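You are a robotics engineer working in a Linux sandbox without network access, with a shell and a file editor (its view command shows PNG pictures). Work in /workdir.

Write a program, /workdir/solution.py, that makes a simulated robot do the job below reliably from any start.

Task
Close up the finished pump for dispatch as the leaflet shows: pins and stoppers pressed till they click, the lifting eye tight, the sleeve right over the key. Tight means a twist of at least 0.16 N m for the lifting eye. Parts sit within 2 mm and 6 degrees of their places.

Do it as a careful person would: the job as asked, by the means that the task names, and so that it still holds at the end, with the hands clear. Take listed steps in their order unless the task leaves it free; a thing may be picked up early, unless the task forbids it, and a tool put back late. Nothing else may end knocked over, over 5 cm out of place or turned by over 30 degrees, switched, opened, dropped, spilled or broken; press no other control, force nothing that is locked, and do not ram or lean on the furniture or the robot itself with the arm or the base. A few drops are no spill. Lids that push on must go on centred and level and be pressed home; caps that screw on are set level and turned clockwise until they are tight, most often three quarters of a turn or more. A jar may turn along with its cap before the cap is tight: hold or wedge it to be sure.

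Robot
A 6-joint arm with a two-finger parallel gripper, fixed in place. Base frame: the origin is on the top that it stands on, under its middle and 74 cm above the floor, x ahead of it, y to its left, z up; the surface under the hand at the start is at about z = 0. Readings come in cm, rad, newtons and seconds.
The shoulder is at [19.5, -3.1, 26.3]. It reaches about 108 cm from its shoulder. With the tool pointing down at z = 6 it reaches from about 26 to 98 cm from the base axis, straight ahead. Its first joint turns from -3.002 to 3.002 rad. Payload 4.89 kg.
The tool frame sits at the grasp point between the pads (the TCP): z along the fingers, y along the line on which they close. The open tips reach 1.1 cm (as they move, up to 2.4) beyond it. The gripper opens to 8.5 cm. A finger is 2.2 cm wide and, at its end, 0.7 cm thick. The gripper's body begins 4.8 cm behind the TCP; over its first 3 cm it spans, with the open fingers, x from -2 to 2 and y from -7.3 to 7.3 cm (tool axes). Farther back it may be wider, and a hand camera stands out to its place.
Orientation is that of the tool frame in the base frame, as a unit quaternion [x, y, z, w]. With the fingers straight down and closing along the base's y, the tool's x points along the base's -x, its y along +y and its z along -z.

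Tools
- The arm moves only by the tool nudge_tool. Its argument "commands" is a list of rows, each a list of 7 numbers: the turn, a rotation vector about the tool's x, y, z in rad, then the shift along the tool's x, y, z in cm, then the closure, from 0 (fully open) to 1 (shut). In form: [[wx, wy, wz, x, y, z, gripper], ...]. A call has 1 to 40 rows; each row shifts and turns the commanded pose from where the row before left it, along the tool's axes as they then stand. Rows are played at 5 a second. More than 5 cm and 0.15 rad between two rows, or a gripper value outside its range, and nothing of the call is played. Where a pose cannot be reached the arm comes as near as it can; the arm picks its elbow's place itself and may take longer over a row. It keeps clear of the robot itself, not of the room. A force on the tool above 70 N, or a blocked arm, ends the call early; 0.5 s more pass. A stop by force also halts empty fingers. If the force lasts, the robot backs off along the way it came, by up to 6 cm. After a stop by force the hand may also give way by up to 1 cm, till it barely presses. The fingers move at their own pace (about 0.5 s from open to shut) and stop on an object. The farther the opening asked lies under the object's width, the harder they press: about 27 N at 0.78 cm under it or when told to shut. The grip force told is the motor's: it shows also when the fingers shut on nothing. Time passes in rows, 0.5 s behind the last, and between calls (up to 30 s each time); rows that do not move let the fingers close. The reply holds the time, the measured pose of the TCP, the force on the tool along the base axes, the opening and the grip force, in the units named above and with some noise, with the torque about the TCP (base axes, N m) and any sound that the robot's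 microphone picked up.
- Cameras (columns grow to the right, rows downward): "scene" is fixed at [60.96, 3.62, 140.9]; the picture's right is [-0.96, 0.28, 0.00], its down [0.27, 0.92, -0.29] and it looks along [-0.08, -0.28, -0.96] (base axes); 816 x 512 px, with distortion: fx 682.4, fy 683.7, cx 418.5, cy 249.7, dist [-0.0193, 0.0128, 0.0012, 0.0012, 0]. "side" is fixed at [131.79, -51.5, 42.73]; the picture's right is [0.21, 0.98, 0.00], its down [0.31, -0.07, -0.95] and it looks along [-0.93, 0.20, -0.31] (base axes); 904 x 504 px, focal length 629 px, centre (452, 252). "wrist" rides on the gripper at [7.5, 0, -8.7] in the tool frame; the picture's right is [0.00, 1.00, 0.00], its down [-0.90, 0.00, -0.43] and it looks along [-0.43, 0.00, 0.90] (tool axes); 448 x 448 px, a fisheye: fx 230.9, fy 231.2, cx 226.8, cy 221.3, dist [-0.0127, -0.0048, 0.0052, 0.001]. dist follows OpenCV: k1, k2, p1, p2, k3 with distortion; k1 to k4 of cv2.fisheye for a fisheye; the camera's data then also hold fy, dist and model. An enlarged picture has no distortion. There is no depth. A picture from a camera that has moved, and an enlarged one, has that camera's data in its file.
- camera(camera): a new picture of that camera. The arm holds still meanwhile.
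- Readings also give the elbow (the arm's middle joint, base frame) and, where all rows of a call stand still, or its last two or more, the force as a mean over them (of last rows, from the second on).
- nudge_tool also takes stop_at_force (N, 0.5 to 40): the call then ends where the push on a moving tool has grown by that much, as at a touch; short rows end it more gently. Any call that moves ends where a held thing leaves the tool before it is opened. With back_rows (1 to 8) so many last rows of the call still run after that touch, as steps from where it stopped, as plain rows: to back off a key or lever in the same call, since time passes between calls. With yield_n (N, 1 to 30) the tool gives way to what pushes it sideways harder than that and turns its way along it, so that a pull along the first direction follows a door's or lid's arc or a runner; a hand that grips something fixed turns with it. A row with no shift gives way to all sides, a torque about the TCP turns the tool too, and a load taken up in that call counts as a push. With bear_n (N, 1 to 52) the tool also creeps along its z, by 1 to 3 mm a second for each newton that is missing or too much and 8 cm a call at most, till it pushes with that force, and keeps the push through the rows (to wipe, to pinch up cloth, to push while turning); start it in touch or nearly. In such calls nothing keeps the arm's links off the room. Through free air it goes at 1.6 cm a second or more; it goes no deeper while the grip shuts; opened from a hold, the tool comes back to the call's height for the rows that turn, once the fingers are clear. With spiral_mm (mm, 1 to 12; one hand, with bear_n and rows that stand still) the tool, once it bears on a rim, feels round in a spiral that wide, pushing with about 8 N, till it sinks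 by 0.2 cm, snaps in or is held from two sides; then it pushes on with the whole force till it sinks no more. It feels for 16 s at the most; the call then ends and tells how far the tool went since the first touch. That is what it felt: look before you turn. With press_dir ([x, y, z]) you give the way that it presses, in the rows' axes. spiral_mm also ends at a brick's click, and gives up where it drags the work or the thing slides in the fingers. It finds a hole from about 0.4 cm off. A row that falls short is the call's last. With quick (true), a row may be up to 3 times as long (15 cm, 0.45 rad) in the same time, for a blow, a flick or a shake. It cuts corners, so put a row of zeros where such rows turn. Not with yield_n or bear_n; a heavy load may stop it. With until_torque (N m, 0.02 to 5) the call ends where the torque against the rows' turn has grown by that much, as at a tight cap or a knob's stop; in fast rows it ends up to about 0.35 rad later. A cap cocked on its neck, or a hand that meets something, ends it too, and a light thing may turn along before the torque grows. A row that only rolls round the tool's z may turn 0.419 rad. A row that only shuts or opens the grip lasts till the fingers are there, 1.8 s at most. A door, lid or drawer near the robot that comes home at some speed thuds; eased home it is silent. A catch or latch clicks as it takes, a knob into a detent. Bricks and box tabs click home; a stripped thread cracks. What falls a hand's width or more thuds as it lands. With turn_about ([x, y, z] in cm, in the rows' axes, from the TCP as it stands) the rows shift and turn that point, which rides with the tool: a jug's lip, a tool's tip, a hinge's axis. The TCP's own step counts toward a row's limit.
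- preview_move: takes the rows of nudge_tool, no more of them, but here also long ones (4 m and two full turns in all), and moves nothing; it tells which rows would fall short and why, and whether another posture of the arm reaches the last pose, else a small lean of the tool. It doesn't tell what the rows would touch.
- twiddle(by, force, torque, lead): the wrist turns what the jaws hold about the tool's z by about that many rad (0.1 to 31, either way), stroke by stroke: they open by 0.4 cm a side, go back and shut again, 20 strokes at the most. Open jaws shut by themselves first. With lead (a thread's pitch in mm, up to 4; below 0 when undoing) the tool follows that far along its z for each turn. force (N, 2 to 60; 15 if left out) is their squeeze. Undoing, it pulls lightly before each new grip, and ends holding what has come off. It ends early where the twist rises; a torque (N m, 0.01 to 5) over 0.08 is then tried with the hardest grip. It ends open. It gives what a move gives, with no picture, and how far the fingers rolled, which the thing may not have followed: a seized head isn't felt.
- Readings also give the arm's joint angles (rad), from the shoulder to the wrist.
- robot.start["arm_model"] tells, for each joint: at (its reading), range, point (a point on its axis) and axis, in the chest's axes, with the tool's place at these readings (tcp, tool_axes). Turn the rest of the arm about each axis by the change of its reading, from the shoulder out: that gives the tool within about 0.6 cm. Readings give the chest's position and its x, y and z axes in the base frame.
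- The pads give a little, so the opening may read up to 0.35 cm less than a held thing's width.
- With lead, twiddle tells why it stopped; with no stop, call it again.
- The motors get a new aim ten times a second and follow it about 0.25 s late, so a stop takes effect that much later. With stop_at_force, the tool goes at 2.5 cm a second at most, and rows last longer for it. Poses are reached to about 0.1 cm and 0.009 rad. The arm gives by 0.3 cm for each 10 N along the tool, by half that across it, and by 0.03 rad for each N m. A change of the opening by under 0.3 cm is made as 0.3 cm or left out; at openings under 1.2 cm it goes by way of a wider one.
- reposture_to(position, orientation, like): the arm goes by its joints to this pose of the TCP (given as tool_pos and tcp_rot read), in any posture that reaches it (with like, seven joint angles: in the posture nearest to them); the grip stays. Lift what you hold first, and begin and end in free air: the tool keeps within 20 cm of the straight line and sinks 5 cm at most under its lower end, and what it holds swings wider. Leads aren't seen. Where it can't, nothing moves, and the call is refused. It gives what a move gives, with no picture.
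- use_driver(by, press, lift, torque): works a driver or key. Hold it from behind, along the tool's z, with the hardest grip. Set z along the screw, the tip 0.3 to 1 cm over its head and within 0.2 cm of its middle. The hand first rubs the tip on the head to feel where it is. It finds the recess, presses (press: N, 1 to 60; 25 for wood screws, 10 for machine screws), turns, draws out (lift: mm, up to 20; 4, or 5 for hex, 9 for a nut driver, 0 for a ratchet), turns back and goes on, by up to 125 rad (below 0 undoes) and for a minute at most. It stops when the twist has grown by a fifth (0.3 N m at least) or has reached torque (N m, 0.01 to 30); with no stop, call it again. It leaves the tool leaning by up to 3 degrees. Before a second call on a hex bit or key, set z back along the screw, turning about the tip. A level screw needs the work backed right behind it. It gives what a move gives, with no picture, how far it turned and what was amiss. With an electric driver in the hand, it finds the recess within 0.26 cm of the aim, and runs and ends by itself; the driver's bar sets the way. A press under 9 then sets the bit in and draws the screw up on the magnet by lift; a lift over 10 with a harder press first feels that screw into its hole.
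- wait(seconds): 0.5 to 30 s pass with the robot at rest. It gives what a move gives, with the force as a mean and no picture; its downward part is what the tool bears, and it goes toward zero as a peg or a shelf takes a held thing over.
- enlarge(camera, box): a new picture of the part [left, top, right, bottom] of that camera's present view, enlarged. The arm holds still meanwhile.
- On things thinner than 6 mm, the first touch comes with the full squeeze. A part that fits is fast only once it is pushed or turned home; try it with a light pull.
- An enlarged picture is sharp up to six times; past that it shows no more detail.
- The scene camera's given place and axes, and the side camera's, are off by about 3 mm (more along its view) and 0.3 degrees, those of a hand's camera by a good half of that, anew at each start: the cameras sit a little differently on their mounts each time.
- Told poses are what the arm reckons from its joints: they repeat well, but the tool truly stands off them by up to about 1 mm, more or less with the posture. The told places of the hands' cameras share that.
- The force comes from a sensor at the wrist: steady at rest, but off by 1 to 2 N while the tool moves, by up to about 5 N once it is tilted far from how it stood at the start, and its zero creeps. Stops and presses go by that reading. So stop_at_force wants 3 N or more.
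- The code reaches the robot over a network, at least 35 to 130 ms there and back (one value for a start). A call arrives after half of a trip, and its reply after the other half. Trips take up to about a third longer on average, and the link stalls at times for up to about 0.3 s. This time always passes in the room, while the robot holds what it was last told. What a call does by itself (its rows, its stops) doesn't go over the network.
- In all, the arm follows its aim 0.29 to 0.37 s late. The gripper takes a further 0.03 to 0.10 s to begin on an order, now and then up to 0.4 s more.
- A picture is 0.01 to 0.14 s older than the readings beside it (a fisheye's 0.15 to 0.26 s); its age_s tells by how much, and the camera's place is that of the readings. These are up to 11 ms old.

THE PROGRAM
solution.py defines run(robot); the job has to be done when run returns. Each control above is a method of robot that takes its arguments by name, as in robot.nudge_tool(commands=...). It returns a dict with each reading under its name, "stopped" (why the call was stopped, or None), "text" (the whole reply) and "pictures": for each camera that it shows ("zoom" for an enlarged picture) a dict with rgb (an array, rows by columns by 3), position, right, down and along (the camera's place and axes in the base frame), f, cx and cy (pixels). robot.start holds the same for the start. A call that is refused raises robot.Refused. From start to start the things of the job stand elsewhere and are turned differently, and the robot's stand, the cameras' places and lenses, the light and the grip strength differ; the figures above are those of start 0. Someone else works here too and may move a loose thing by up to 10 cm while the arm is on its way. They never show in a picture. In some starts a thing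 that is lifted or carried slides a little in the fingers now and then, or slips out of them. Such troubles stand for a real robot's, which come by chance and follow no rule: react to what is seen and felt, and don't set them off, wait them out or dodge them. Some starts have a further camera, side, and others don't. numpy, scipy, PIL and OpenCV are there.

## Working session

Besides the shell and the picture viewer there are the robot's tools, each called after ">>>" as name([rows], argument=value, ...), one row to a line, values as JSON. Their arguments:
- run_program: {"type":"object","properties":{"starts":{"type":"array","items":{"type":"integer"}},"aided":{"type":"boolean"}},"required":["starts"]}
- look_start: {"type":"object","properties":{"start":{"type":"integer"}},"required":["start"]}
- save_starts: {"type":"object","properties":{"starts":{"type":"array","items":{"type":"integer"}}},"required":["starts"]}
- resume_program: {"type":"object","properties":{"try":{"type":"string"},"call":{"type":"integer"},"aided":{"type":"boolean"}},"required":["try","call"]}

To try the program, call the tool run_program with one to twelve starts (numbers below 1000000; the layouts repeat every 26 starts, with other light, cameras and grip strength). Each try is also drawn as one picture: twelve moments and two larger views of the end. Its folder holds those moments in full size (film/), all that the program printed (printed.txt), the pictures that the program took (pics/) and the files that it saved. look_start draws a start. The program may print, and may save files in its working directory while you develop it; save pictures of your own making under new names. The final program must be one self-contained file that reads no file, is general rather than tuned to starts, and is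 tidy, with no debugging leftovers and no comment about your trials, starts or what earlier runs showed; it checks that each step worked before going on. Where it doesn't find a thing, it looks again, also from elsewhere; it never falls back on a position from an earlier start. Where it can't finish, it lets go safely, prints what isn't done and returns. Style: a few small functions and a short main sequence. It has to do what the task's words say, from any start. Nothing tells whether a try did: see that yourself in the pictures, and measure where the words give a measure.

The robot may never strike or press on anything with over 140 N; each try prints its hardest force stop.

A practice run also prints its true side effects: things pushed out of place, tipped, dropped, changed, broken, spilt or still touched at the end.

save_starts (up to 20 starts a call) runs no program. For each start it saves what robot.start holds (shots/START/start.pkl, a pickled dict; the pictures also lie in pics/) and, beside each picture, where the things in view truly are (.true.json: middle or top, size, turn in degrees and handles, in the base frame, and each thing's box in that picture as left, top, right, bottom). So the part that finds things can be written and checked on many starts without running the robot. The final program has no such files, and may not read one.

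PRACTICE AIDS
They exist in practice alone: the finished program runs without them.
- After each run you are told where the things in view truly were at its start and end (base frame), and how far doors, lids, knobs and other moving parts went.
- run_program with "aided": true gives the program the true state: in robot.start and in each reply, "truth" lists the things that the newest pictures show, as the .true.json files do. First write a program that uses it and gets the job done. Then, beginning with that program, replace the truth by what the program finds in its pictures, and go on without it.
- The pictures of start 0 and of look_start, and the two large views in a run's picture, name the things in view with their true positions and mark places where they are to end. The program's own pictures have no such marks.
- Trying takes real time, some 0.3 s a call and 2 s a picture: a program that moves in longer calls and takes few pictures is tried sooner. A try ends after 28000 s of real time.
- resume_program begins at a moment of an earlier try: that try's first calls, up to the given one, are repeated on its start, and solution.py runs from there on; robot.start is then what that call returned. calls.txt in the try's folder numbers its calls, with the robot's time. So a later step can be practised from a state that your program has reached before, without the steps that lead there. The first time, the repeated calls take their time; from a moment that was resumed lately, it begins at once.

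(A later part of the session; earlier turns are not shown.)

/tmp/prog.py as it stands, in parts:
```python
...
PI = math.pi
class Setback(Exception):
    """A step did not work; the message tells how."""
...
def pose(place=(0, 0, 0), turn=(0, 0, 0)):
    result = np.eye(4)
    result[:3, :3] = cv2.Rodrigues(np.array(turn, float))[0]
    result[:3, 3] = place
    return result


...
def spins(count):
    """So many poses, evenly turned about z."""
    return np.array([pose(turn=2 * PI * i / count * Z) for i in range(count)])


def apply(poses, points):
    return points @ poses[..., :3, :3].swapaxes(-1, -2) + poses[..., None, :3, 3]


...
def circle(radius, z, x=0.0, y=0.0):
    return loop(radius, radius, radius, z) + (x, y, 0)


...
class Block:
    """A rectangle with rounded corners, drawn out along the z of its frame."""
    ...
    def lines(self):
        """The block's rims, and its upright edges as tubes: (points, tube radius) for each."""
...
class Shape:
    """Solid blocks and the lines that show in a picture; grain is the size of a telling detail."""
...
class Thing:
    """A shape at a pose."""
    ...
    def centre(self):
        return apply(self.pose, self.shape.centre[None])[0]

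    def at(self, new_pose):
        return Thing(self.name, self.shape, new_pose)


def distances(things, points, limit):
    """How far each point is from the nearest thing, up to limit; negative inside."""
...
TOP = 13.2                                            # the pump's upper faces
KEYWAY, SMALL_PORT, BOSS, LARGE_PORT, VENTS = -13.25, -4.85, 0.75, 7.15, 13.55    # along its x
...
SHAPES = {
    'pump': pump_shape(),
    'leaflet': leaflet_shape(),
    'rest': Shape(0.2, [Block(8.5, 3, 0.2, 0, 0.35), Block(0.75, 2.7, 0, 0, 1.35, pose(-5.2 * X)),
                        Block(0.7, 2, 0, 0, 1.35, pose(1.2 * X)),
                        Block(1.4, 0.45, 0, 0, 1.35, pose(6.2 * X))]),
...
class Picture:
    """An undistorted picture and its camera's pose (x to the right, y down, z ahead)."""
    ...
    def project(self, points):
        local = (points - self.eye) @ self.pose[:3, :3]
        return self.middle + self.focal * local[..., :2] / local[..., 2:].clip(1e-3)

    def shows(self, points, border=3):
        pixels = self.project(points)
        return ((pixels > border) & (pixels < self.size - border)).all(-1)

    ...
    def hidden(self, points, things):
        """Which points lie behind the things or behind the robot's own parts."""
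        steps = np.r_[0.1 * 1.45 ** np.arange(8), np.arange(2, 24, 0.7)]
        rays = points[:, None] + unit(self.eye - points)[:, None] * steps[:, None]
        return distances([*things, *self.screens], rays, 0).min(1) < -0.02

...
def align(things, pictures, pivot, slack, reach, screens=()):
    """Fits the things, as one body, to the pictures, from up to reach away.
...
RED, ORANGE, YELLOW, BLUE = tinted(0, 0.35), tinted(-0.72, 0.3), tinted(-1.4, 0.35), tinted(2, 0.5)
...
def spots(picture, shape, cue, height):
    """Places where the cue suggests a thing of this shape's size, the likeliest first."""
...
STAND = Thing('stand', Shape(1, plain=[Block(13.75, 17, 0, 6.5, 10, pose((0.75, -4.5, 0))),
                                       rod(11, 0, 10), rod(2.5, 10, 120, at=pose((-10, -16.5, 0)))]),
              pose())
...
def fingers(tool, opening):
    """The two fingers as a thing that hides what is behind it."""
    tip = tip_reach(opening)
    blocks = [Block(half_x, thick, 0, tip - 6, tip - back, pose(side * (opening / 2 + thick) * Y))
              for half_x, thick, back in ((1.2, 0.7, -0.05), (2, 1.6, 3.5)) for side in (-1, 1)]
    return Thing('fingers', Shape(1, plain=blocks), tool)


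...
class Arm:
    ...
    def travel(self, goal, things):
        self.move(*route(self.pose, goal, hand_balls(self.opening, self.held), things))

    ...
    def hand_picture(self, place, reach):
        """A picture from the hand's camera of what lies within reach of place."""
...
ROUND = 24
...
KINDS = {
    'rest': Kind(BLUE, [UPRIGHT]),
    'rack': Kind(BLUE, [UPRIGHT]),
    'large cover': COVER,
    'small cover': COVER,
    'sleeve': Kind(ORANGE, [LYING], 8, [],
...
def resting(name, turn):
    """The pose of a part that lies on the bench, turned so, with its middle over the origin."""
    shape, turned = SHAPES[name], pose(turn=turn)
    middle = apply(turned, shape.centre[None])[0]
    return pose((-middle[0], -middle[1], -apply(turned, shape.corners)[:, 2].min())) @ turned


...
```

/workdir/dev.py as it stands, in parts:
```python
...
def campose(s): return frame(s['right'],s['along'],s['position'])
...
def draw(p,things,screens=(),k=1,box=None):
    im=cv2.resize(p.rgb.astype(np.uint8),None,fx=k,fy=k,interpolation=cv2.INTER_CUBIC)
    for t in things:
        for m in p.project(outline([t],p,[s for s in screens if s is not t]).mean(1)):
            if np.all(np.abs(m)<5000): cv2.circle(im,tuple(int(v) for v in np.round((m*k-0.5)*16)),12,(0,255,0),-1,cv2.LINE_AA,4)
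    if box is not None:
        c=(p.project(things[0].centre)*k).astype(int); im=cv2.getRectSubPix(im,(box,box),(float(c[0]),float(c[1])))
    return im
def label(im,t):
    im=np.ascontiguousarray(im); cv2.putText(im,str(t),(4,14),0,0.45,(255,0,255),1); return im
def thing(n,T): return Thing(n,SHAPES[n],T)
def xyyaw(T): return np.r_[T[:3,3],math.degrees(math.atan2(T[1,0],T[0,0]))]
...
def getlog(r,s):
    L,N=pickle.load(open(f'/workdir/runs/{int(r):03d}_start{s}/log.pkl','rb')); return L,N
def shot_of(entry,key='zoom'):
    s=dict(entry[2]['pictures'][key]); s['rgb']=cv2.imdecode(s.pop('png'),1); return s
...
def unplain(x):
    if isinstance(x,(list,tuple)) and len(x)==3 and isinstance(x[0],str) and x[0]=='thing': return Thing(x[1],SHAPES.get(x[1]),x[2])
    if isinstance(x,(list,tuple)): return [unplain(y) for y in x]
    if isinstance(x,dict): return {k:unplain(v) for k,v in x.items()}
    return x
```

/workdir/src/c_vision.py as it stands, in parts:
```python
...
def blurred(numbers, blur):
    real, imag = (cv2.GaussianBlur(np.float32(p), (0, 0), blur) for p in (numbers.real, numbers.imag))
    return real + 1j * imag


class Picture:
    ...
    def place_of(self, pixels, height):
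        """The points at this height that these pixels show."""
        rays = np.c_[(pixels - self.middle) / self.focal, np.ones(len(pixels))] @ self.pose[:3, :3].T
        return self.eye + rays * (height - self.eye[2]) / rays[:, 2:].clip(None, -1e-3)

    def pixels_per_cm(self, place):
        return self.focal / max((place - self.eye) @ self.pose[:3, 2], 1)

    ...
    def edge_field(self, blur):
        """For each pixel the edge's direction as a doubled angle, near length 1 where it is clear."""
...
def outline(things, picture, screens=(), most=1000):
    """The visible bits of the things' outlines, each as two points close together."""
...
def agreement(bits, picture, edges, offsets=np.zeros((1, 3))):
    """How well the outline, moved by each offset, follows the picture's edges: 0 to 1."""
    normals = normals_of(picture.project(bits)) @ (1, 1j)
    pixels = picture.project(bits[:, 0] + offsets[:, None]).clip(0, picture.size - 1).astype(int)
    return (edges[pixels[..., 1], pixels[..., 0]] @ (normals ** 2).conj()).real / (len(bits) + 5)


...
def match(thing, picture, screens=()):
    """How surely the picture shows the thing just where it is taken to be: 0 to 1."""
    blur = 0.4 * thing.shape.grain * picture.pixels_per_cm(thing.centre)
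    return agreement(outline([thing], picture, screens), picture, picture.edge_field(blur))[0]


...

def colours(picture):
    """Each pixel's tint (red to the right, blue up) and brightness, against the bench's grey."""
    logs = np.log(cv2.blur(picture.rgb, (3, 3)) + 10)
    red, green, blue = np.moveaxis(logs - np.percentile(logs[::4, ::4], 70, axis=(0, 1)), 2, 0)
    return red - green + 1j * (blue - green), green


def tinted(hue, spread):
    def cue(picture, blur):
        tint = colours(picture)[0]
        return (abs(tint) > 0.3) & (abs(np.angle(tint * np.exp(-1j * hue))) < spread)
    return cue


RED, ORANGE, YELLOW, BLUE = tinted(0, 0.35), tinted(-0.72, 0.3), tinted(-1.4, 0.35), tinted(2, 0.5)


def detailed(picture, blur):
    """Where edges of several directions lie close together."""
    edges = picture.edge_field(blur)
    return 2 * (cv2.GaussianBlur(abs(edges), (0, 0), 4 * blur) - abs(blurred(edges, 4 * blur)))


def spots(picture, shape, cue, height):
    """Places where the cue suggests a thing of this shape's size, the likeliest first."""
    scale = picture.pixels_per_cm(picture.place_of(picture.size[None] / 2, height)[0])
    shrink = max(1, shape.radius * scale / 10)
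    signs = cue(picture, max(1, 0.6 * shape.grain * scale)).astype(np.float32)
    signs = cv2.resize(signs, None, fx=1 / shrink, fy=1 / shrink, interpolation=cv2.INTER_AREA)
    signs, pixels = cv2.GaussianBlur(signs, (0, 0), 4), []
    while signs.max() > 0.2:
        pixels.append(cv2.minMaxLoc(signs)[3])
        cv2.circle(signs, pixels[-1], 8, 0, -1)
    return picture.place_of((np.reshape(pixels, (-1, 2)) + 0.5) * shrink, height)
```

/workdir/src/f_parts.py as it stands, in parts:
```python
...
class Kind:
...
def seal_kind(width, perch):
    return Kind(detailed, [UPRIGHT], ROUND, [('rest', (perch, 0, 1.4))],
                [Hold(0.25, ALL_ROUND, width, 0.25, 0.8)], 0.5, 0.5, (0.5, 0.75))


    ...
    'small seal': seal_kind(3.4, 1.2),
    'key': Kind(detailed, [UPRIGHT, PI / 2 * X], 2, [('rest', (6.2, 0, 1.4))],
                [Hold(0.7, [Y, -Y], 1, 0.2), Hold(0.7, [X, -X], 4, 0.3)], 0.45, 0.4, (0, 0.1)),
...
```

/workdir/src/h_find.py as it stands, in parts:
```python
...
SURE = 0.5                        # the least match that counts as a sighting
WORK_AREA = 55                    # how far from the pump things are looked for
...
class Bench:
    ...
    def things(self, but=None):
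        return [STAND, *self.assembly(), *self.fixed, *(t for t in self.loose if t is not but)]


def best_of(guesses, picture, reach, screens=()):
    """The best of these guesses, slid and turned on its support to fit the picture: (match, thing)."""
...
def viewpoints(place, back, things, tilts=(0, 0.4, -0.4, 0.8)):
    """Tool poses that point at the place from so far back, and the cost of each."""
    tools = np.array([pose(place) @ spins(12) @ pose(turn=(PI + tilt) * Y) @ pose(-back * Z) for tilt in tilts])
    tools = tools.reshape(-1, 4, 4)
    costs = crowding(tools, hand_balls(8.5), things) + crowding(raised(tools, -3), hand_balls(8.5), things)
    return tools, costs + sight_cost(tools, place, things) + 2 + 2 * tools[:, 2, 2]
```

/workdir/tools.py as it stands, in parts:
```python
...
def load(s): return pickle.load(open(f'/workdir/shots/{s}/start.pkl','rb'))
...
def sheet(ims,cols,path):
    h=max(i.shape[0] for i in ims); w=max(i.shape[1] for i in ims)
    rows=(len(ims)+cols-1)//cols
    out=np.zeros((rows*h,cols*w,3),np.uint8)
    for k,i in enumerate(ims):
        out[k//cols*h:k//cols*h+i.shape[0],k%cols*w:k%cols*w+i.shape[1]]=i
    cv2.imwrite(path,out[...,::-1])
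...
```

View /workdir/v/a.png

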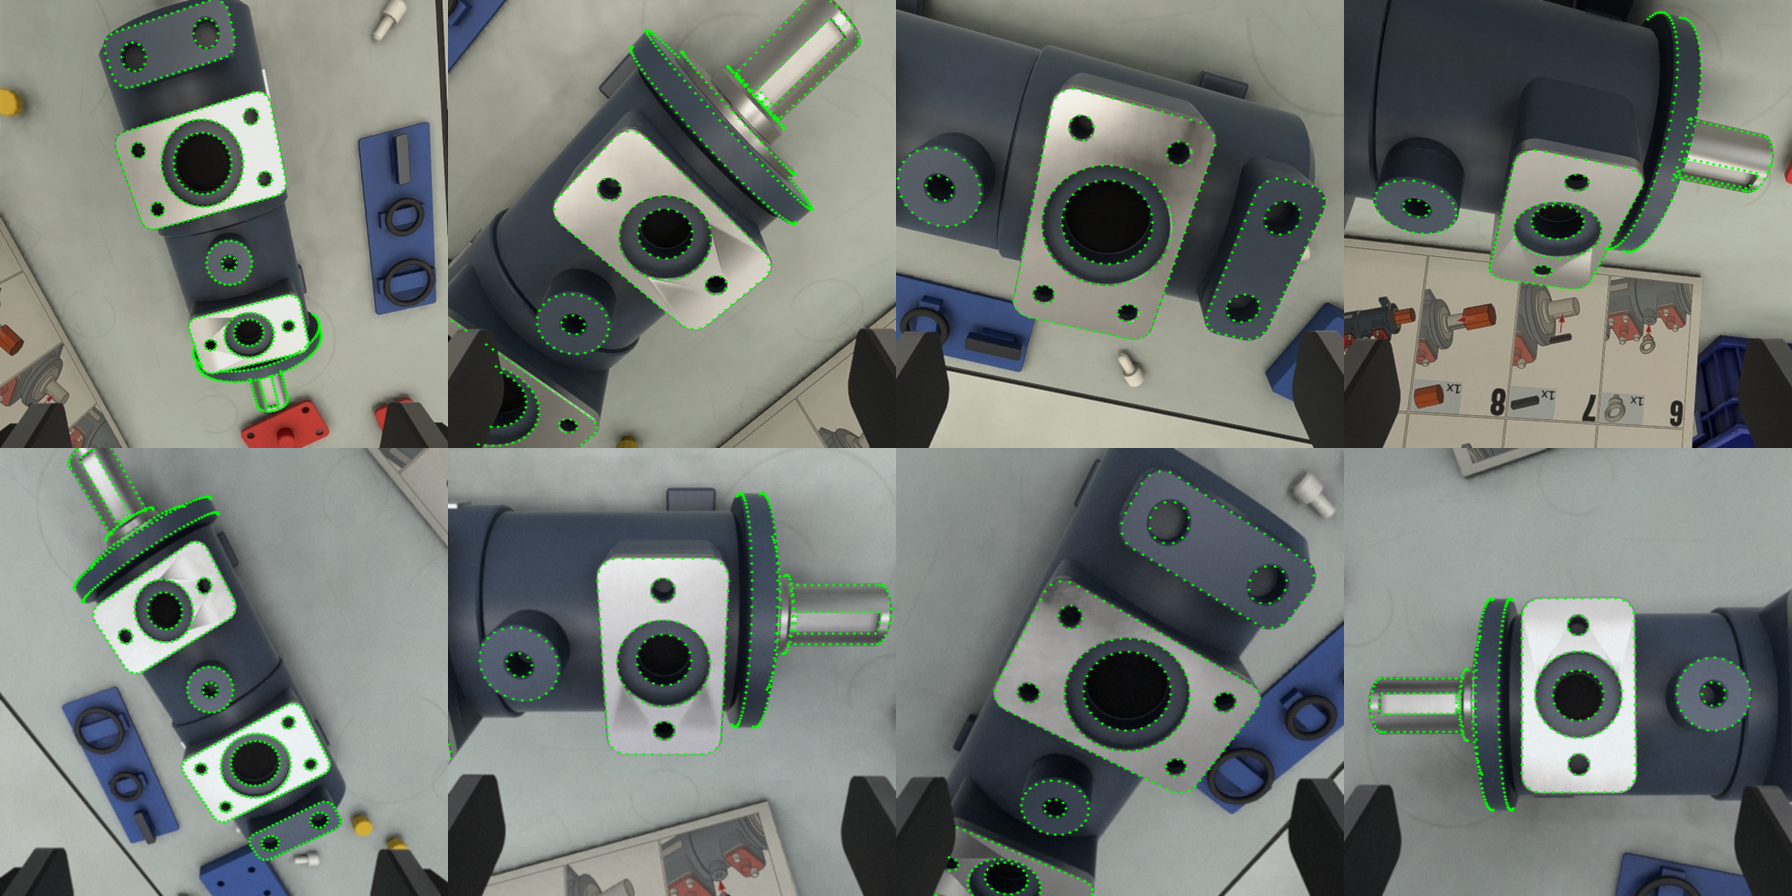

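```bash
cd /workdir; export OPENBLAS_NUM_THREADS=1; cat >> src/h_find.py <<'E'


def calibrate(arm, bench):
    """Looks at the pump from several sides, which tells its pose and how both cameras sit."""
    pictures, taken, rough = [], [], bench.pump
    for x, back, tilts in ((2, 20, [0]), (SMALL_PORT, 9, [0]), (LARGE_PORT, 9, [0]), (SMALL_PORT, 10, [0.5, -0.5]),
                           (LARGE_PORT, 10, [0.5, -0.5]), (BOSS, 8, [0])):
        place = apply(rough.pose, np.array([(x, 0, TOP)]))[0]
        tools, costs = viewpoints(place, back, bench.things(), tilts)
        for old in taken:
            costs += 2 * np.exp(-norm(tools[:, :3, :3] - old[:3, :3], axis=(1, 2)) ** 2)
        if costs.min() < np.inf:
            taken.append(tools[costs.argmin()])
            arm.travel(taken[-1], bench.things())
            pictures.append(arm.hand_picture(place, 0.45 * back + 4))
    score, pump = best_of([rough], pictures[0], 2.5)
    if score < 0.7 * SURE:
        raise Setback('the pump is not where the scene camera shows it')
    slack = [0.5, 0.5, 0.05, 0.001, 0.001, 0.02, 0.2, 0.2, 0.2, 0.005, 0.005, 0.005]
    motion, arm.mount_error = align([pump], pictures, pump.pose @ pose(TOP * Z), slack, 0.7)
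    bench.pump = pump.at(motion @ pump.pose)
    arm.scene_error = bench.pump.pose @ inv(rough.pose)


def find_leaflet(pump, pictures):
    found = []
    for picture, side in itertools.product(pictures, spins(2)):
        guesses = [Thing('leaflet', SHAPES['leaflet'], pump.pose @ side @ pose((x, y, 0), turn * Z))
                   for x in (-12, -4, 4, 12) for y in (18, 26, 34, 42) for turn in np.linspace(-0.48, 0.48, 17)]
        found.append(best_of(guesses, picture, 5.5))
    return max(found, key=lambda sighting: sighting[0])


def find_bins(pump, picture):
    """Boxes round the tall blue things."""
    ticks = np.arange(-90, 90)
    ground = np.stack(np.meshgrid(ticks, ticks, [0]), -1)[:, :, 0] + pump.pose[:3, 3]
    blue = cv2.morphologyEx(BLUE(picture, 1).astype(np.uint8), cv2.MORPH_CLOSE, np.ones((7, 7)))
    tall = np.min([cv2.remap(blue, picture.project(ground + z * Z).astype(np.float32), None,
                             cv2.INTER_NEAREST, borderMode=cv2.BORDER_REPLICATE) for z in (1, 12)], 0)
    tall *= picture.shows(ground + Z) | picture.shows(ground + 12 * Z)
    bins = []
    for contour in cv2.findContours(tall, cv2.RETR_EXTERNAL, cv2.CHAIN_APPROX_SIMPLE)[0]:
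        if cv2.contourArea(contour) > 130:
            middle, size, degrees = cv2.minAreaRect(contour)
            shape = Shape(1, plain=[Block(size[0] / 2 + 1.5, size[1] / 2 + 1.5, 1, 0, 14)])
            bins.append(Thing('bin', shape, pose(ground[0, 0] + (*middle, 0), math.radians(degrees) * Z)))
    return bins


def lies(name, place, turns):
    """Guesses for a part that lies on the bench at this place, turned every way."""
    shape, guesses = SHAPES[name], []
    for turn in turns:
        count = math.ceil(2 * shape.radius / shape.grain)
        ways = spins(count)[:math.ceil(count / (KINDS[name].fold if turn[1] != PI / 2 and not turn.any() else 1))]
        guesses += [Thing(name, shape, pose(place * (1, 1, 0)) @ way @ resting(name, turn)) for way in ways]
    return guesses
E
cat > q.py <<'E'
from dev import *
CAL=pickle.load(open('cal12.pkl','rb')); LAY=pickle.load(open('lay.pkl','rb')); ims=[]; out={}
for s in CAL:
    L,N=getlog(12,s); pump=thing('pump',CAL[s][0]); E=CAL[s][2]
    P=[Picture(sh,E@campose(sh)) for sh in (shot_of(L[i]) for i,a,k in N if a[0]=='whole')]
    R=[find_leaflet(pump,[p]) for p in P]; B=[find_bins(pump,p) for p in P]
    print(s,[(round(r[0],2),xyyaw(inv(pump.pose)@r[1].pose).round(1)) for r in R],[[(round(b.shape.blocks[0].half_x),round(b.shape.blocks[0].half_y)) for b in bb] for bb in B])
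    out[s]=max(R,key=lambda r:r[0])[1].pose
    for p,r,bb in zip(P,R,B):
        im=draw(p,[r[1]])
        for b in bb:
            for ln,_ in b.shape.blocks[0].lines(): cv2.polylines(im,[p.project(apply(b.pose,ln)).astype(np.int32)],False,(255,0,255),2)
        ims.append(label(cv2.resize(im,None,fx=.55,fy=.55,interpolation=cv2.INTER_AREA),s))
sheet(ims,4,'v/a.png'); pickle.dump(out,open('leaf12.pkl','wb'))
E
python q.py
```

```text
0 [(np.float64(0.66), array([-3. , 29.5, -0. ,  4.1])), (np.float64(0.67), array([-3. , 29.5, -0. ,  4. ]))] [[(14, 20), (9, 16)], [(15, 20), (9, 16)]]
1 [(np.float64(0.5), array([-2.2, 27.4, -0. , 20.3])), (np.float64(0.49), array([-2.2, 27.4, -0. , 20.3]))] [[(13, 19), (19, 10)], [(13, 19), (19, 10)]]
4 [(np.float64(0.78), array([ 0.4, 26.4,  0. , -3.2])), (np.float64(0.78), array([ 0.4, 26.4,  0. , -3.2]))] [[(14, 18), (8, 14)], [(14, 17), (8, 16)]]
11 [(np.float64(0.56), array([-6.8, 25.7,  0. ,  2.5])), (np.float64(0.56), array([-6.8, 25.7,  0. ,  2.5]))] [[(12, 21)], [(12, 21)]]
15 [(np.float64(0.67), array([ 4.2, 32.6,  0. , 19.1])), (np.float64(0.68), array([ 4.2, 32.6,  0. , 19.2]))] [[(14, 4), (12, 19), (16, 14)], [(14, 4), (12, 19), (20, 13)]]
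22 [(np.float64(0.73), array([-4.9, 33.4,  0. , -9.6])), (np.float64(0.73), array([-4.9, 33.4,  0. , -9.6]))] [[(19, 14), (16, 20)], [(17, 14), (16, 20)]]
24 [(np.float64(0.52), array([-5.3, 31.5,  0. ,  6.7])), (np.float64(0.51), array([-5.3, 31.5,  0. ,  6.7]))] [[(19, 16), (16, 6)], [(19, 16), (16, 6)]]
```

View /workdir/v/a.png

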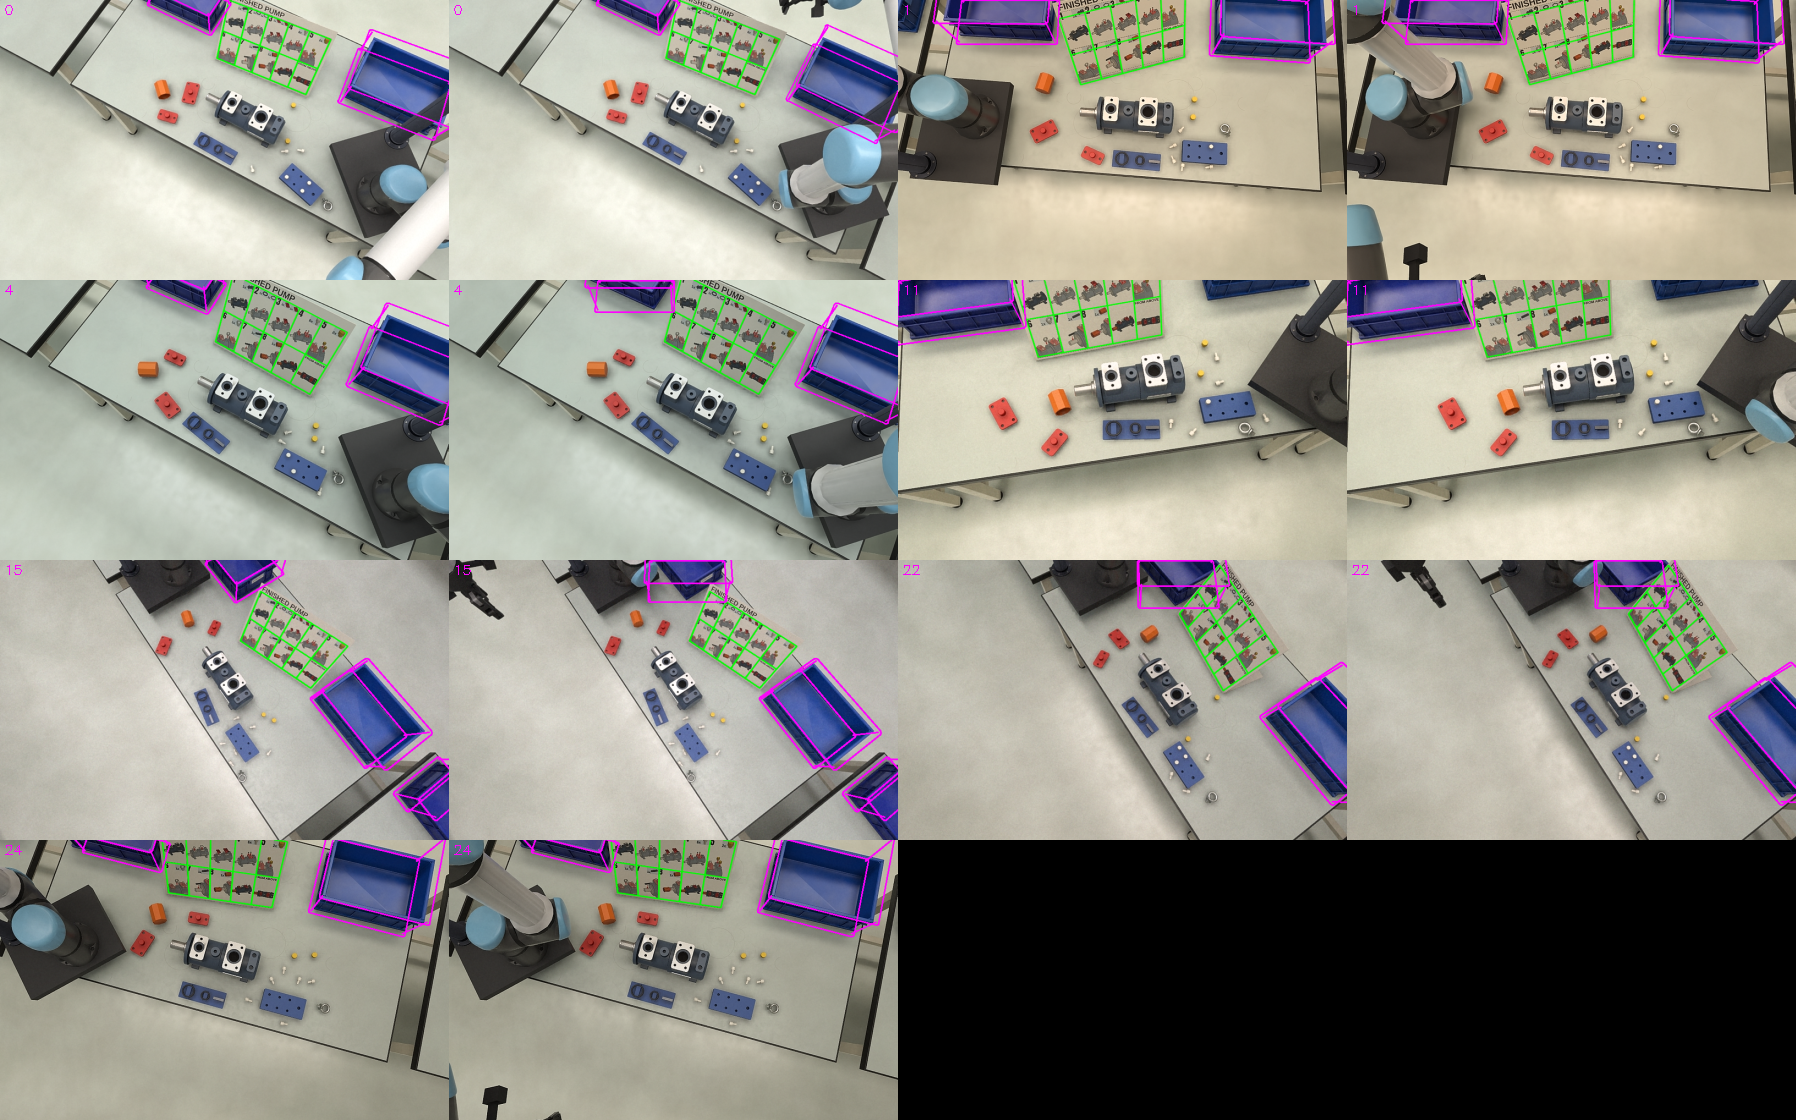

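```bash
cd /workdir; export OPENBLAS_NUM_THREADS=1; python - <<'E'
p='src/h_find.py'; s=open(p).read()
a=s.index("def find_bins(")
s=s[:a]+'''def find_bins(bench, picture):
    """Boxes round the tall blue things."""
    ticks = np.arange(-90, 90)
    cells = np.stack(np.meshgrid(ticks, ticks, [0]), -1)[:, :, 0]
    ground = apply(bench.pump.pose, cells)
    blue = cv2.morphologyEx(BLUE(picture, 1).astype(np.uint8), cv2.MORPH_CLOSE, np.ones((7, 7)))
    tall = np.min([cv2.remap(blue, picture.project(ground + z * Z).astype(np.float32), None,
                             cv2.INTER_NEAREST, borderMode=cv2.BORDER_REPLICATE) for z in (1, 12)], 0)
    tall *= picture.shows(ground + Z) & (distances([bench.pump, *bench.loose], ground + Z, 4) > 3)
    for x, y, wide, deep, area in cv2.connectedComponentsWithStats(tall)[2][1:]:
        if area > 50:
            shape = Shape(1, plain=[Block(wide / 2 + 1, deep / 2 + 1, 1, 0, 14)])
            yield Thing('bin', shape, bench.pump.pose @ pose(cells[y, x] + (wide / 2, deep / 2, 0)))


def turned_about(name, lie, fold):
    """Guesses for a thing that stands so, turned in each way that looks different."""
    shape = SHAPES[name]
    count = math.ceil(2 * shape.radius / shape.grain)
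    middle = pose(apply(lie, shape.centre[None])[0] * (1, 1, 0))
    ways = spins(count)[:1 if fold == ROUND else math.ceil(count / fold)]
    return [Thing(name, shape, middle @ way @ inv(middle) @ lie) for way in ways]


def shows_all(picture, thing):
    return picture.shows(apply(thing.pose, thing.shape.skin)).all()


def perched(name, picture, known):
    """Sightings of parts of this name on their holders."""
    for (holder_name, place), holder in itertools.product(KINDS[name].perches, known):
        if holder.name == holder_name:
            lie = holder.pose @ pose(place)
            guesses = turned_about(name, lie, KINDS[name].fold)
            if shows_all(picture, guesses[0]):
                yield best_of(guesses, picture, 0.4, known)


def lying(name, picture, known, pump):
    """Sightings of things of this name on the bench itself."""
    kind, shape = KINDS[name], SHAPES[name]
    places = spots(picture, shape, kind.cue, 1)
    free = ~picture.hidden(places, known) & (norm(places - pump.centre, axis=1) < WORK_AREA)
    for place in places[free]:
        guesses = [guess for turn in kind.rests for guess in turned_about(
            name, pose(place * (1, 1, 0)) @ resting(name, turn), kind.fold if abs(pose(turn=turn)[2, 2]) > 0.99 else 1)]
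        yield best_of(guesses, picture, 0.7 * shape.radius, known)
'''
open(p,'w').write(s)
E
cat > q.py <<'E'
from dev import *
CAL=pickle.load(open('cal12.pkl','rb')); LAY=pickle.load(open('lay.pkl','rb')); LF=pickle.load(open('leaf12.pkl','rb')); ims=[]; out={}
for s in eval(sys.argv[1]):
    L,N=getlog(12,s); pump=thing('pump',CAL[s][0]); E=CAL[s][2]; A=[thing(*a) for a in LAY[s]][2:]
    P=[Picture(sh,E@campose(sh)) for sh in (shot_of(L[i]) for i,a,k in N if a[0]=='tile')][:4]
    known=[STAND,pump,thing('leaflet',LF[s])]
    for name in KINDS:
        t0=time.time(); T=[];F=[]; n=0
        for p in P:
            for sc,t in [*perched(name,p,known),*lying(name,p,known,pump)]:
                n+=1
                if not shows_all(p,t): continue
                q=min(A,key=lambda a:norm(a.centre-t.centre)); d=norm(q.centre-t.centre)
                if q.name==name and d<.6 and (abs(q.pose[:3,2]@t.pose[:3,2]-1)<.05): T.append((A.index(q),sc,t))
                else: F.append((sc,q.name if d<2 else '-',t))
        best={i:max([x for x in T if x[0]==i],key=lambda x:x[1]) for i,_,_ in T}
        if name in('rest','rack'): known+=[b[2] for b in best.values()]
        F.sort(key=lambda f:-f[0])
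        print(s,name,f'n{n} {time.time()-t0:.0f}s',len(best),'/',sum(a.name==name for a in A),np.array([b[1] for b in best.values()]).round(2),[f'{f[0]:.2f} {f[1]}' for f in F[:3]])
E
python q.py "[0]" & python q.py "[15]" ; wait
```

```text
0 rest n20 14s 0 / 1 [] ['0.41 rack', '0.41 rack', '0.34 rack']
0 rack n23 12s 1 / 1 [0.87] ['0.50 -', '0.48 rack', '0.43 large seal']
0 large cover n19 3s 1 / 1 [0.96] ['0.64 large cover', '0.59 small cover', '0.59 small cover']
0 small cover n24 3s 1 / 1 [0.95] ['0.52 large cover', '0.52 large cover', '0.50 large cover']
0 sleeve n12 2s 1 / 1 [0.92] ['0.90 sleeve', '0.90 sleeve', '0.89 sleeve']
0 stopper n18 2s 2 / 2 [0.93 0.91] ['0.78 stopper', '0.78 stopper', '0.76 stopper']
0 large seal n415 10s 0 / 1 [] ['0.91 large seal', '0.91 large seal', '0.91 large seal']
0 small seal n763 13s 0 / 1 [] ['0.90 rest', '0.90 rest', '0.90 rest']
0 key n532 126s 0 / 1 [] ['0.80 -', '0.80 -', '0.79 -']
0 eye n349 71s 0 / 1 [] ['0.70 -', '0.58 rest', '0.57 -']
0 pin n967 97s 6 / 6 [0.41 0.41 0.46 0.92 0.92 0.91] ['0.76 -', '0.65 -', '0.61 -']
Still running in the background as job /tmp/bash_jobs.1000/681ec99179c8 (pid 2643).
```

```bash
cd /workdir; kill -- -$(cat /tmp/bash_jobs.1000/681ec99179c8/pid); export OPENBLAS_NUM_THREADS=1; cat > q.py <<'E'
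from dev import *
CAL=pickle.load(open('cal12.pkl','rb')); ims=[]
for s,j in ((0,3),(15,3),(1,3),(22,3)):
    L,N=getlog(12,s); E=CAL[s][2]
    P=[Picture(sh,E@campose(sh)) for sh in (shot_of(L[i]) for i,a,k in N if a[0]=='tile')][:4]
    ims.append(P[j].rgb.astype(np.uint8))
sheet(ims,2,'v/a.png')
E
timeout 100 python q.py
```

```text
(no output)
```

View /workdir/v/a.png

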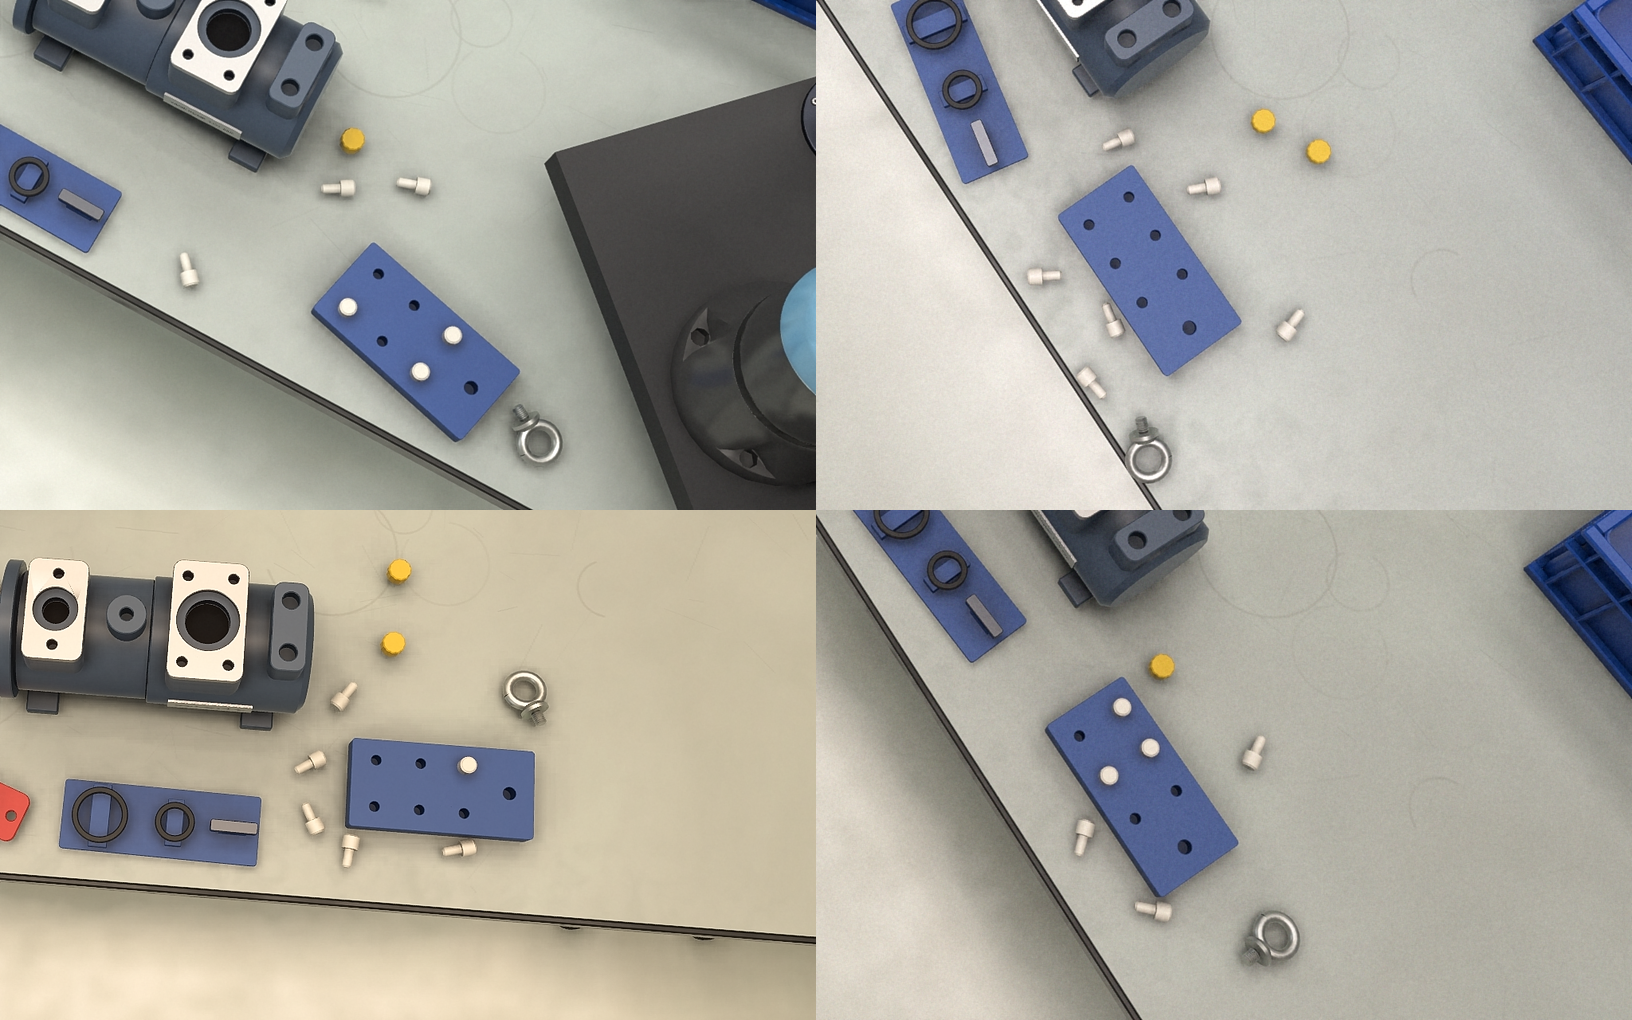

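```bash
cd /workdir; export OPENBLAS_NUM_THREADS=1; python - <<'E'
p='src/c_vision.py'; s=open(p).read()
a=s.index("def colours(")
s=s[:a]+'''def tinted(hue, spread):
    """A cue for this hue (0 is red, blue a quarter turn on), against the bench's grey."""
    def cue(picture, scale):
        logs = np.log(cv2.blur(picture.rgb, (3, 3)) + 10)
        red, green, blue = np.moveaxis(logs - np.percentile(logs[::4, ::4], 70, axis=(0, 1)), 2, 0)
        tint = red - green + 1j * (blue - green)
        return (abs(tint) > 0.3) & (abs(np.angle(tint * np.exp(-1j * hue))) < spread)
    return cue


def speck(operation, contrast):
    """A cue for what is narrow, and lighter or darker than its surroundings."""
    def cue(picture, scale):
        logs = np.log(cv2.GaussianBlur(picture.rgb[..., 0], (0, 0), 0.1 * scale) + 10)
        disc = cv2.getStructuringElement(cv2.MORPH_ELLIPSE, (int(1.2 * scale) * 2 + 1,) * 2)
        return cv2.morphologyEx(logs, operation, disc) > contrast
    return cue


RED, ORANGE, YELLOW, BLUE = tinted(0, 0.35), tinted(-0.72, 0.3), tinted(-1.4, 0.35), tinted(2, 0.5)
PALE, DARK = speck(cv2.MORPH_TOPHAT, 0.08), speck(cv2.MORPH_BLACKHAT, 0.4)


def detailed(picture, scale):
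    """A cue for where edges of several directions lie close together."""
    edges = picture.edge_field(1)
    return 2 * (cv2.GaussianBlur(abs(edges), (0, 0), 4) - abs(blurred(edges, 4)))


def spots(picture, shape, cue, height):
    """Places where the cue suggests a thing of this shape's size, the likeliest first."""
    scale = picture.pixels_per_cm(picture.place_of(picture.size[None] / 2, height)[0])
    shrink = max(1, shape.radius * scale / 10)
    signs = cv2.resize(np.float32(cue(picture, scale)), None, fx=1 / shrink, fy=1 / shrink,
                       interpolation=cv2.INTER_AREA)
    signs, pixels = cv2.GaussianBlur(signs, (0, 0), 4), []
    while signs.max() > 0.2:
        pixels.append(cv2.minMaxLoc(signs)[3])
        cv2.circle(signs, pixels[-1], 9, 0, -1)
    return picture.place_of((np.reshape(pixels, (-1, 2)) + 0.5) * shrink, height)
'''
s=s.replace('''    return agreement(outline([thing], picture, screens), picture, picture.edge_field(blur))[0]
''','''    bits = outline([thing], picture, screens)
    seen = min(1, 1.6 * len(bits) / (len(outline([thing], picture)) + 1))
    return seen * agreement(bits, picture, picture.edge_field(blur))[0]
''')
open(p,'w').write(s)
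p='src/f_parts.py'; s=open(p).read()
s=s.replace("return Kind(detailed,","return Kind(DARK,").replace("'key': Kind(detailed","'key': Kind(DARK").replace("Kind(detailed","Kind(PALE")
open(p,'w').write(s)
E
cat > q.py <<'E'
from dev import *
CAL=pickle.load(open('cal12.pkl','rb')); LAY=pickle.load(open('lay.pkl','rb')); LF=pickle.load(open('leaf12.pkl','rb')); ims=[]; out={}
for s in CAL:
    L,N=getlog(12,s); pump=thing('pump',CAL[s][0]); E=CAL[s][2]; A=[thing(*a) for a in LAY[s]][2:]
    P=[Picture(sh,E@campose(sh)) for sh in (shot_of(L[i]) for i,a,k in N if a[0]=='tile')][:4]
    known=[STAND,pump,thing('leaflet',LF[s]),*A[:2]]
    for name in ('pin','eye','key'):
        line=''
        for p in P[2:]:
            S=spots(p,SHAPES[name],KINDS[name].cue,1); S=S[~p.hidden(S,known)&(norm(S-pump.centre,axis=1)<55)]
            line+=f' n{len(S)} '+str([(int(np.argmin(d)),round(float(d.min()),1)) for d in [norm(S-a.centre,axis=1) for a in A if a.name==name and a.centre[2]<1.3 and shows_all(p,a)]])
        print(s,name,line)
    if s in (0,15,1,22): ims.append(np.repeat(np.uint8(PALE(P[3],12))[...,None]*255,3,2)[::2,::2])
sheet(ims,2,'v/a.png')
E
timeout 300 python q.py
```

```text
0 pin  n99 [(26, 0.6), (28, 0.7), (33, 0.7)] n68 [(20, 0.6), (21, 0.6), (22, 0.6)]
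0 eye  n36 [] n21 [(6, 0.4)]
0 key  n30 [] n33 []
1 pin  n66 [(24, 0.5), (25, 0.6)] n100 [(28, 0.5), (21, 0.7), (27, 0.6), (31, 0.5), (33, 0.7)]
1 eye  n29 [(6, 0.6)] n38 [(7, 0.5)]
1 key  n26 [] n37 []
4 pin  n104 [(30, 0.6), (63, 0.8), (28, 0.5)] n60 [(21, 0.7), (17, 0.5), (32, 0.6), (20, 0.5)]
4 eye  n39 [] n26 [(4, 0.7)]
4 key  n41 [] n40 []
11 pin  n109 [(53, 0.8), (38, 0.8), (42, 0.8)] n106 [(23, 0.4), (63, 0.8), (14, 0.7), (31, 0.7), (33, 0.8)]
11 eye  n42 [] n40 [(0, 1.0)]
11 key  n26 [] n53 []
15 pin  n99 [(30, 0.7), (32, 0.6), (36, 0.7)] n99 [(41, 0.4), (39, 0.6), (31, 0.7), (34, 0.7), (40, 0.6), (32, 0.5)]
15 eye  n35 [] n37 [(4, 0.3)]
15 key  n33 [] n36 []
22 pin  n82 [(21, 0.5)] n79 [(46, 0.6), (26, 0.5), (27, 0.6)]
22 eye  n34 [] n24 [(6, 0.4)]
22 key  n36 [] n46 []
24 pin  n126 [(40, 0.6), (48, 0.5), (51, 0.5), (47, 0.6), (46, 0.4)] n78 [(27, 0.6), (32, 0.5), (22, 0.5), (35, 0.5), (28, 0.5), (26, 0.5)]
24 eye  n47 [] n33 [(8, 0.3)]
24 key  n21 [] n30 []
```

View /workdir/v/a.png

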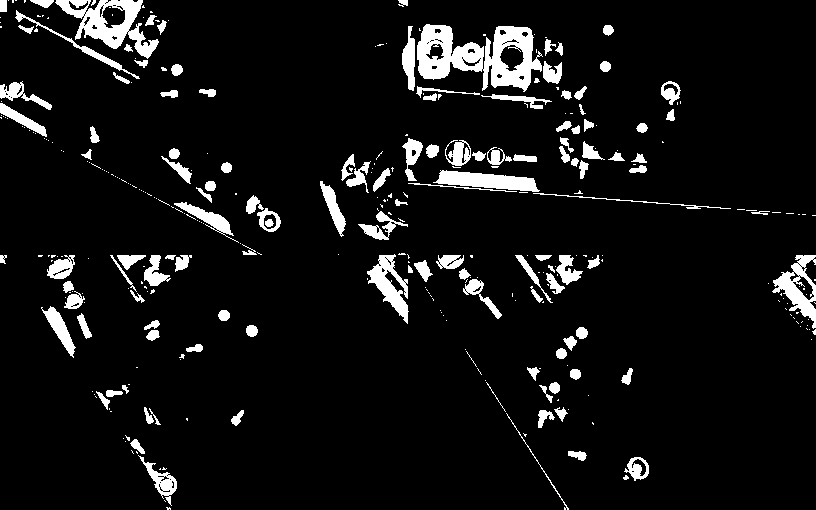

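```bash
cd /workdir; export OPENBLAS_NUM_THREADS=1; python - <<'E'
p='src/c_vision.py'; s=open(p).read()
a=s.index("def speck("); b=s.index("def detailed(")
s=s[:a]+'''def speck(sign, contrast, level):
    """A cue for what is narrow, and lighter (sign 1) or darker (-1) than the bench round it."""
    def cue(picture, scale):
        logs = np.log(cv2.GaussianBlur(picture.rgb[..., 0], (0, 0), 0.1 * scale) + 10)
        logs = sign * (logs - np.percentile(logs[::4, ::4], 60))
        disc = cv2.getStructuringElement(cv2.MORPH_ELLIPSE, (int(1.2 * scale) * 2 + 1,) * 2)
        return (cv2.morphologyEx(logs, cv2.MORPH_TOPHAT, disc) > contrast) & (logs > level)
    return cue


RED, ORANGE, YELLOW, BLUE = tinted(0, 0.35), tinted(-0.72, 0.3), tinted(-1.4, 0.35), tinted(2, 0.5)
PALE, DARK = speck(1, 0.08, -0.2), speck(-1, 0.25, 0.2)


'''+s[b:]
open(p,'w').write(s)
p='src/h_find.py'; s=open(p).read()
s=s.replace("~picture.hidden(places, known)","~picture.hidden(places * (1, 1, 0.2), known)")
open(p,'w').write(s)
E
cat > t9.py <<'E'
from dev import *
CAL=pickle.load(open('cal12.pkl','rb')); LAY=pickle.load(open('lay.pkl','rb')); LF=pickle.load(open('leaf12.pkl','rb')); ims=[]; out={}
for s in eval(sys.argv[1]):
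    L,N=getlog(12,s); pump=thing('pump',CAL[s][0]); E=CAL[s][2]; A=[thing(*a) for a in LAY[s]][2:]
    P=[Picture(sh,E@campose(sh)) for sh in (shot_of(L[i]) for i,a,k in N if a[0] in('whole','tile'))][:5]
    known=[STAND,pump,thing('leaflet',LF[s])]
    for name in KINDS:
        t0=time.time(); T=[];F=[]; n=0
        for p in (P[:1] if name in('rest','rack') else P[1:]):
            for sc,t in [*perched(name,p,known),*(lying(name,p,known,pump) if name in eval(sys.argv[2]) else [])]:
                n+=1
                if not shows_all(p,t): continue
                q=min(A,key=lambda a:norm(a.centre-t.centre)); d=norm(q.centre-t.centre)
                if q.name==name and d<1 and (abs(q.pose[:3,2]@t.pose[:3,2]-1)<.05): T.append((A.index(q),sc,t))
                else: F.append((sc,q.name if d<2 else '-',t))
        best={i:max([x for x in T if x[0]==i],key=lambda x:x[1]) for i,_,_ in T}
        known+=[b[2] for b in best.values()]
        F.sort(key=lambda f:-f[0])
        print(s,name,f'n{n} {time.time()-t0:.0f}s',len(best),'/',sum(a.name==name for a in A),np.array([b[1] for b in best.values()]).round(2),[f'{f[0]:.2f} {f[1]}' for f in F[:3]],flush=True)
E
(timeout 400 python t9.py "[0]" "list(KINDS)" > /tmp/o1 2>&1 & timeout 400 python t9.py "[15]" "list(KINDS)" >/tmp/o2 2>&1; wait); cat /tmp/o1 /tmp/o2
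```

```text
0 rest n9 6s 1 / 1 [0.73] ['0.56 small seal', '0.44 -', '0.43 -']
0 rack n7 3s 1 / 1 [0.89] ['0.50 -', '0.46 -', '0.41 -']
0 large cover n17 3s 1 / 1 [0.96] ['0.59 small cover', '0.50 large cover', '0.43 large cover']
0 small cover n16 2s 1 / 1 [0.95] ['0.54 large cover', '0.44 small cover', '0.40 large cover']
0 sleeve n11 2s 1 / 1 [0.63] ['0.90 sleeve', '0.89 sleeve', '0.87 sleeve']
0 stopper n16 1s 2 / 2 [0.93 0.91] ['0.78 stopper', '0.78 stopper', '0.76 stopper']
0 large seal n165 4s 1 / 1 [0.91] ['0.61 eye', '0.61 eye', '0.60 eye']
0 small seal n312 6s 1 / 1 [0.9] ['0.77 eye', '0.74 eye', '0.74 eye']
0 key n201 43s 1 / 1 [0.7] ['0.80 -', '0.79 -', '0.76 -']
0 eye n54 12s 0 / 1 [] ['0.54 eye', '0.46 -', '0.45 -']
0 pin n142 14s 6 / 6 [0.47 0.41 0.4  0.92 0.92 0.91] ['0.60 -', '0.60 -', '0.58 -']
15 rest n12 8s 1 / 1 [0.83] ['0.55 small seal', '0.48 -', '0.48 -']
15 rack n8 4s 1 / 1 [0.94] ['0.50 rack', '0.44 -', '0.42 -']
15 large cover n16 3s 1 / 1 [0.95] ['0.51 small cover', '0.42 small cover', '0.39 small cover']
15 small cover n16 2s 1 / 1 [0.93] ['0.46 small cover', '0.44 large cover', '0.44 large cover']
15 sleeve n12 3s 1 / 1 [0.9] ['0.41 -', '0.37 -', '0.36 sleeve']
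15 stopper n20 1s 2 / 2 [0.93 0.93] ['0.79 stopper', '0.78 stopper', '0.76 stopper']
15 large seal n135 3s 1 / 1 [0.89] ['0.56 eye', '0.53 -', '0.52 -']
15 small seal n235 4s 1 / 1 [0.89] ['0.73 eye', '0.69 eye', '0.69 eye']
15 key n170 34s 1 / 1 [0.79] ['0.72 -', '0.66 -', '0.65 -']
15 eye n47 9s 1 / 1 [0.63] ['0.46 -', '0.44 -', '0.40 -']
15 pin n160 14s 3 / 6 [0.42 0.41 0.46] ['0.60 -', '0.56 -', '0.55 -']
```

```bash
cd /workdir; export OPENBLAS_NUM_THREADS=1; cat > q.py <<'E'
from dev import *
CAL=pickle.load(open('cal12.pkl','rb')); LAY=pickle.load(open('lay.pkl','rb')); ims=[]; V=[]
for s in CAL:
    L,N=getlog(12,s); N=unplain(N); pump=thing('pump',CAL[s][0]); A=[thing(*a) for a in LAY[s]][2:]
    for i,a,k in N:
        if a[0]=='cal' or (a[0]=='tile' and i<9 and s in(0,15)):
            sh=shot_of(L[i]); p=Picture(sh,campose(sh)@CAL[s][1],[fingers(k['tool'],8.5)]) if a[0]=='cal' else Picture(sh,CAL[s][2]@campose(sh))
            for t in A:
                if t.name=='pin' and t.centre[2]<1.2 and shows_all(p,t) and not p.hidden(apply(t.pose,t.shape.skin),[pump,*A[:2]]).any():
                    sc,f=best_of([t],p,.5); ppc=p.pixels_per_cm(t.centre); kk=45/ppc
                    if len(ims)<48:
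                        c=p.project(f.centre); raw=cv2.getRectSubPix(cv2.resize(p.rgb.astype(np.uint8),None,fx=kk,fy=kk,interpolation=cv2.INTER_CUBIC),(190,190),tuple(map(float,c*kk)))
                        ims+=[raw,label(draw(p,[f],k=kk,box=190),f'{s} {ppc:.0f}ppc {sc:.2f}')]
sheet(ims,8,'v/a.png')
E
timeout 300 python q.py
```

```text
(no output)
```

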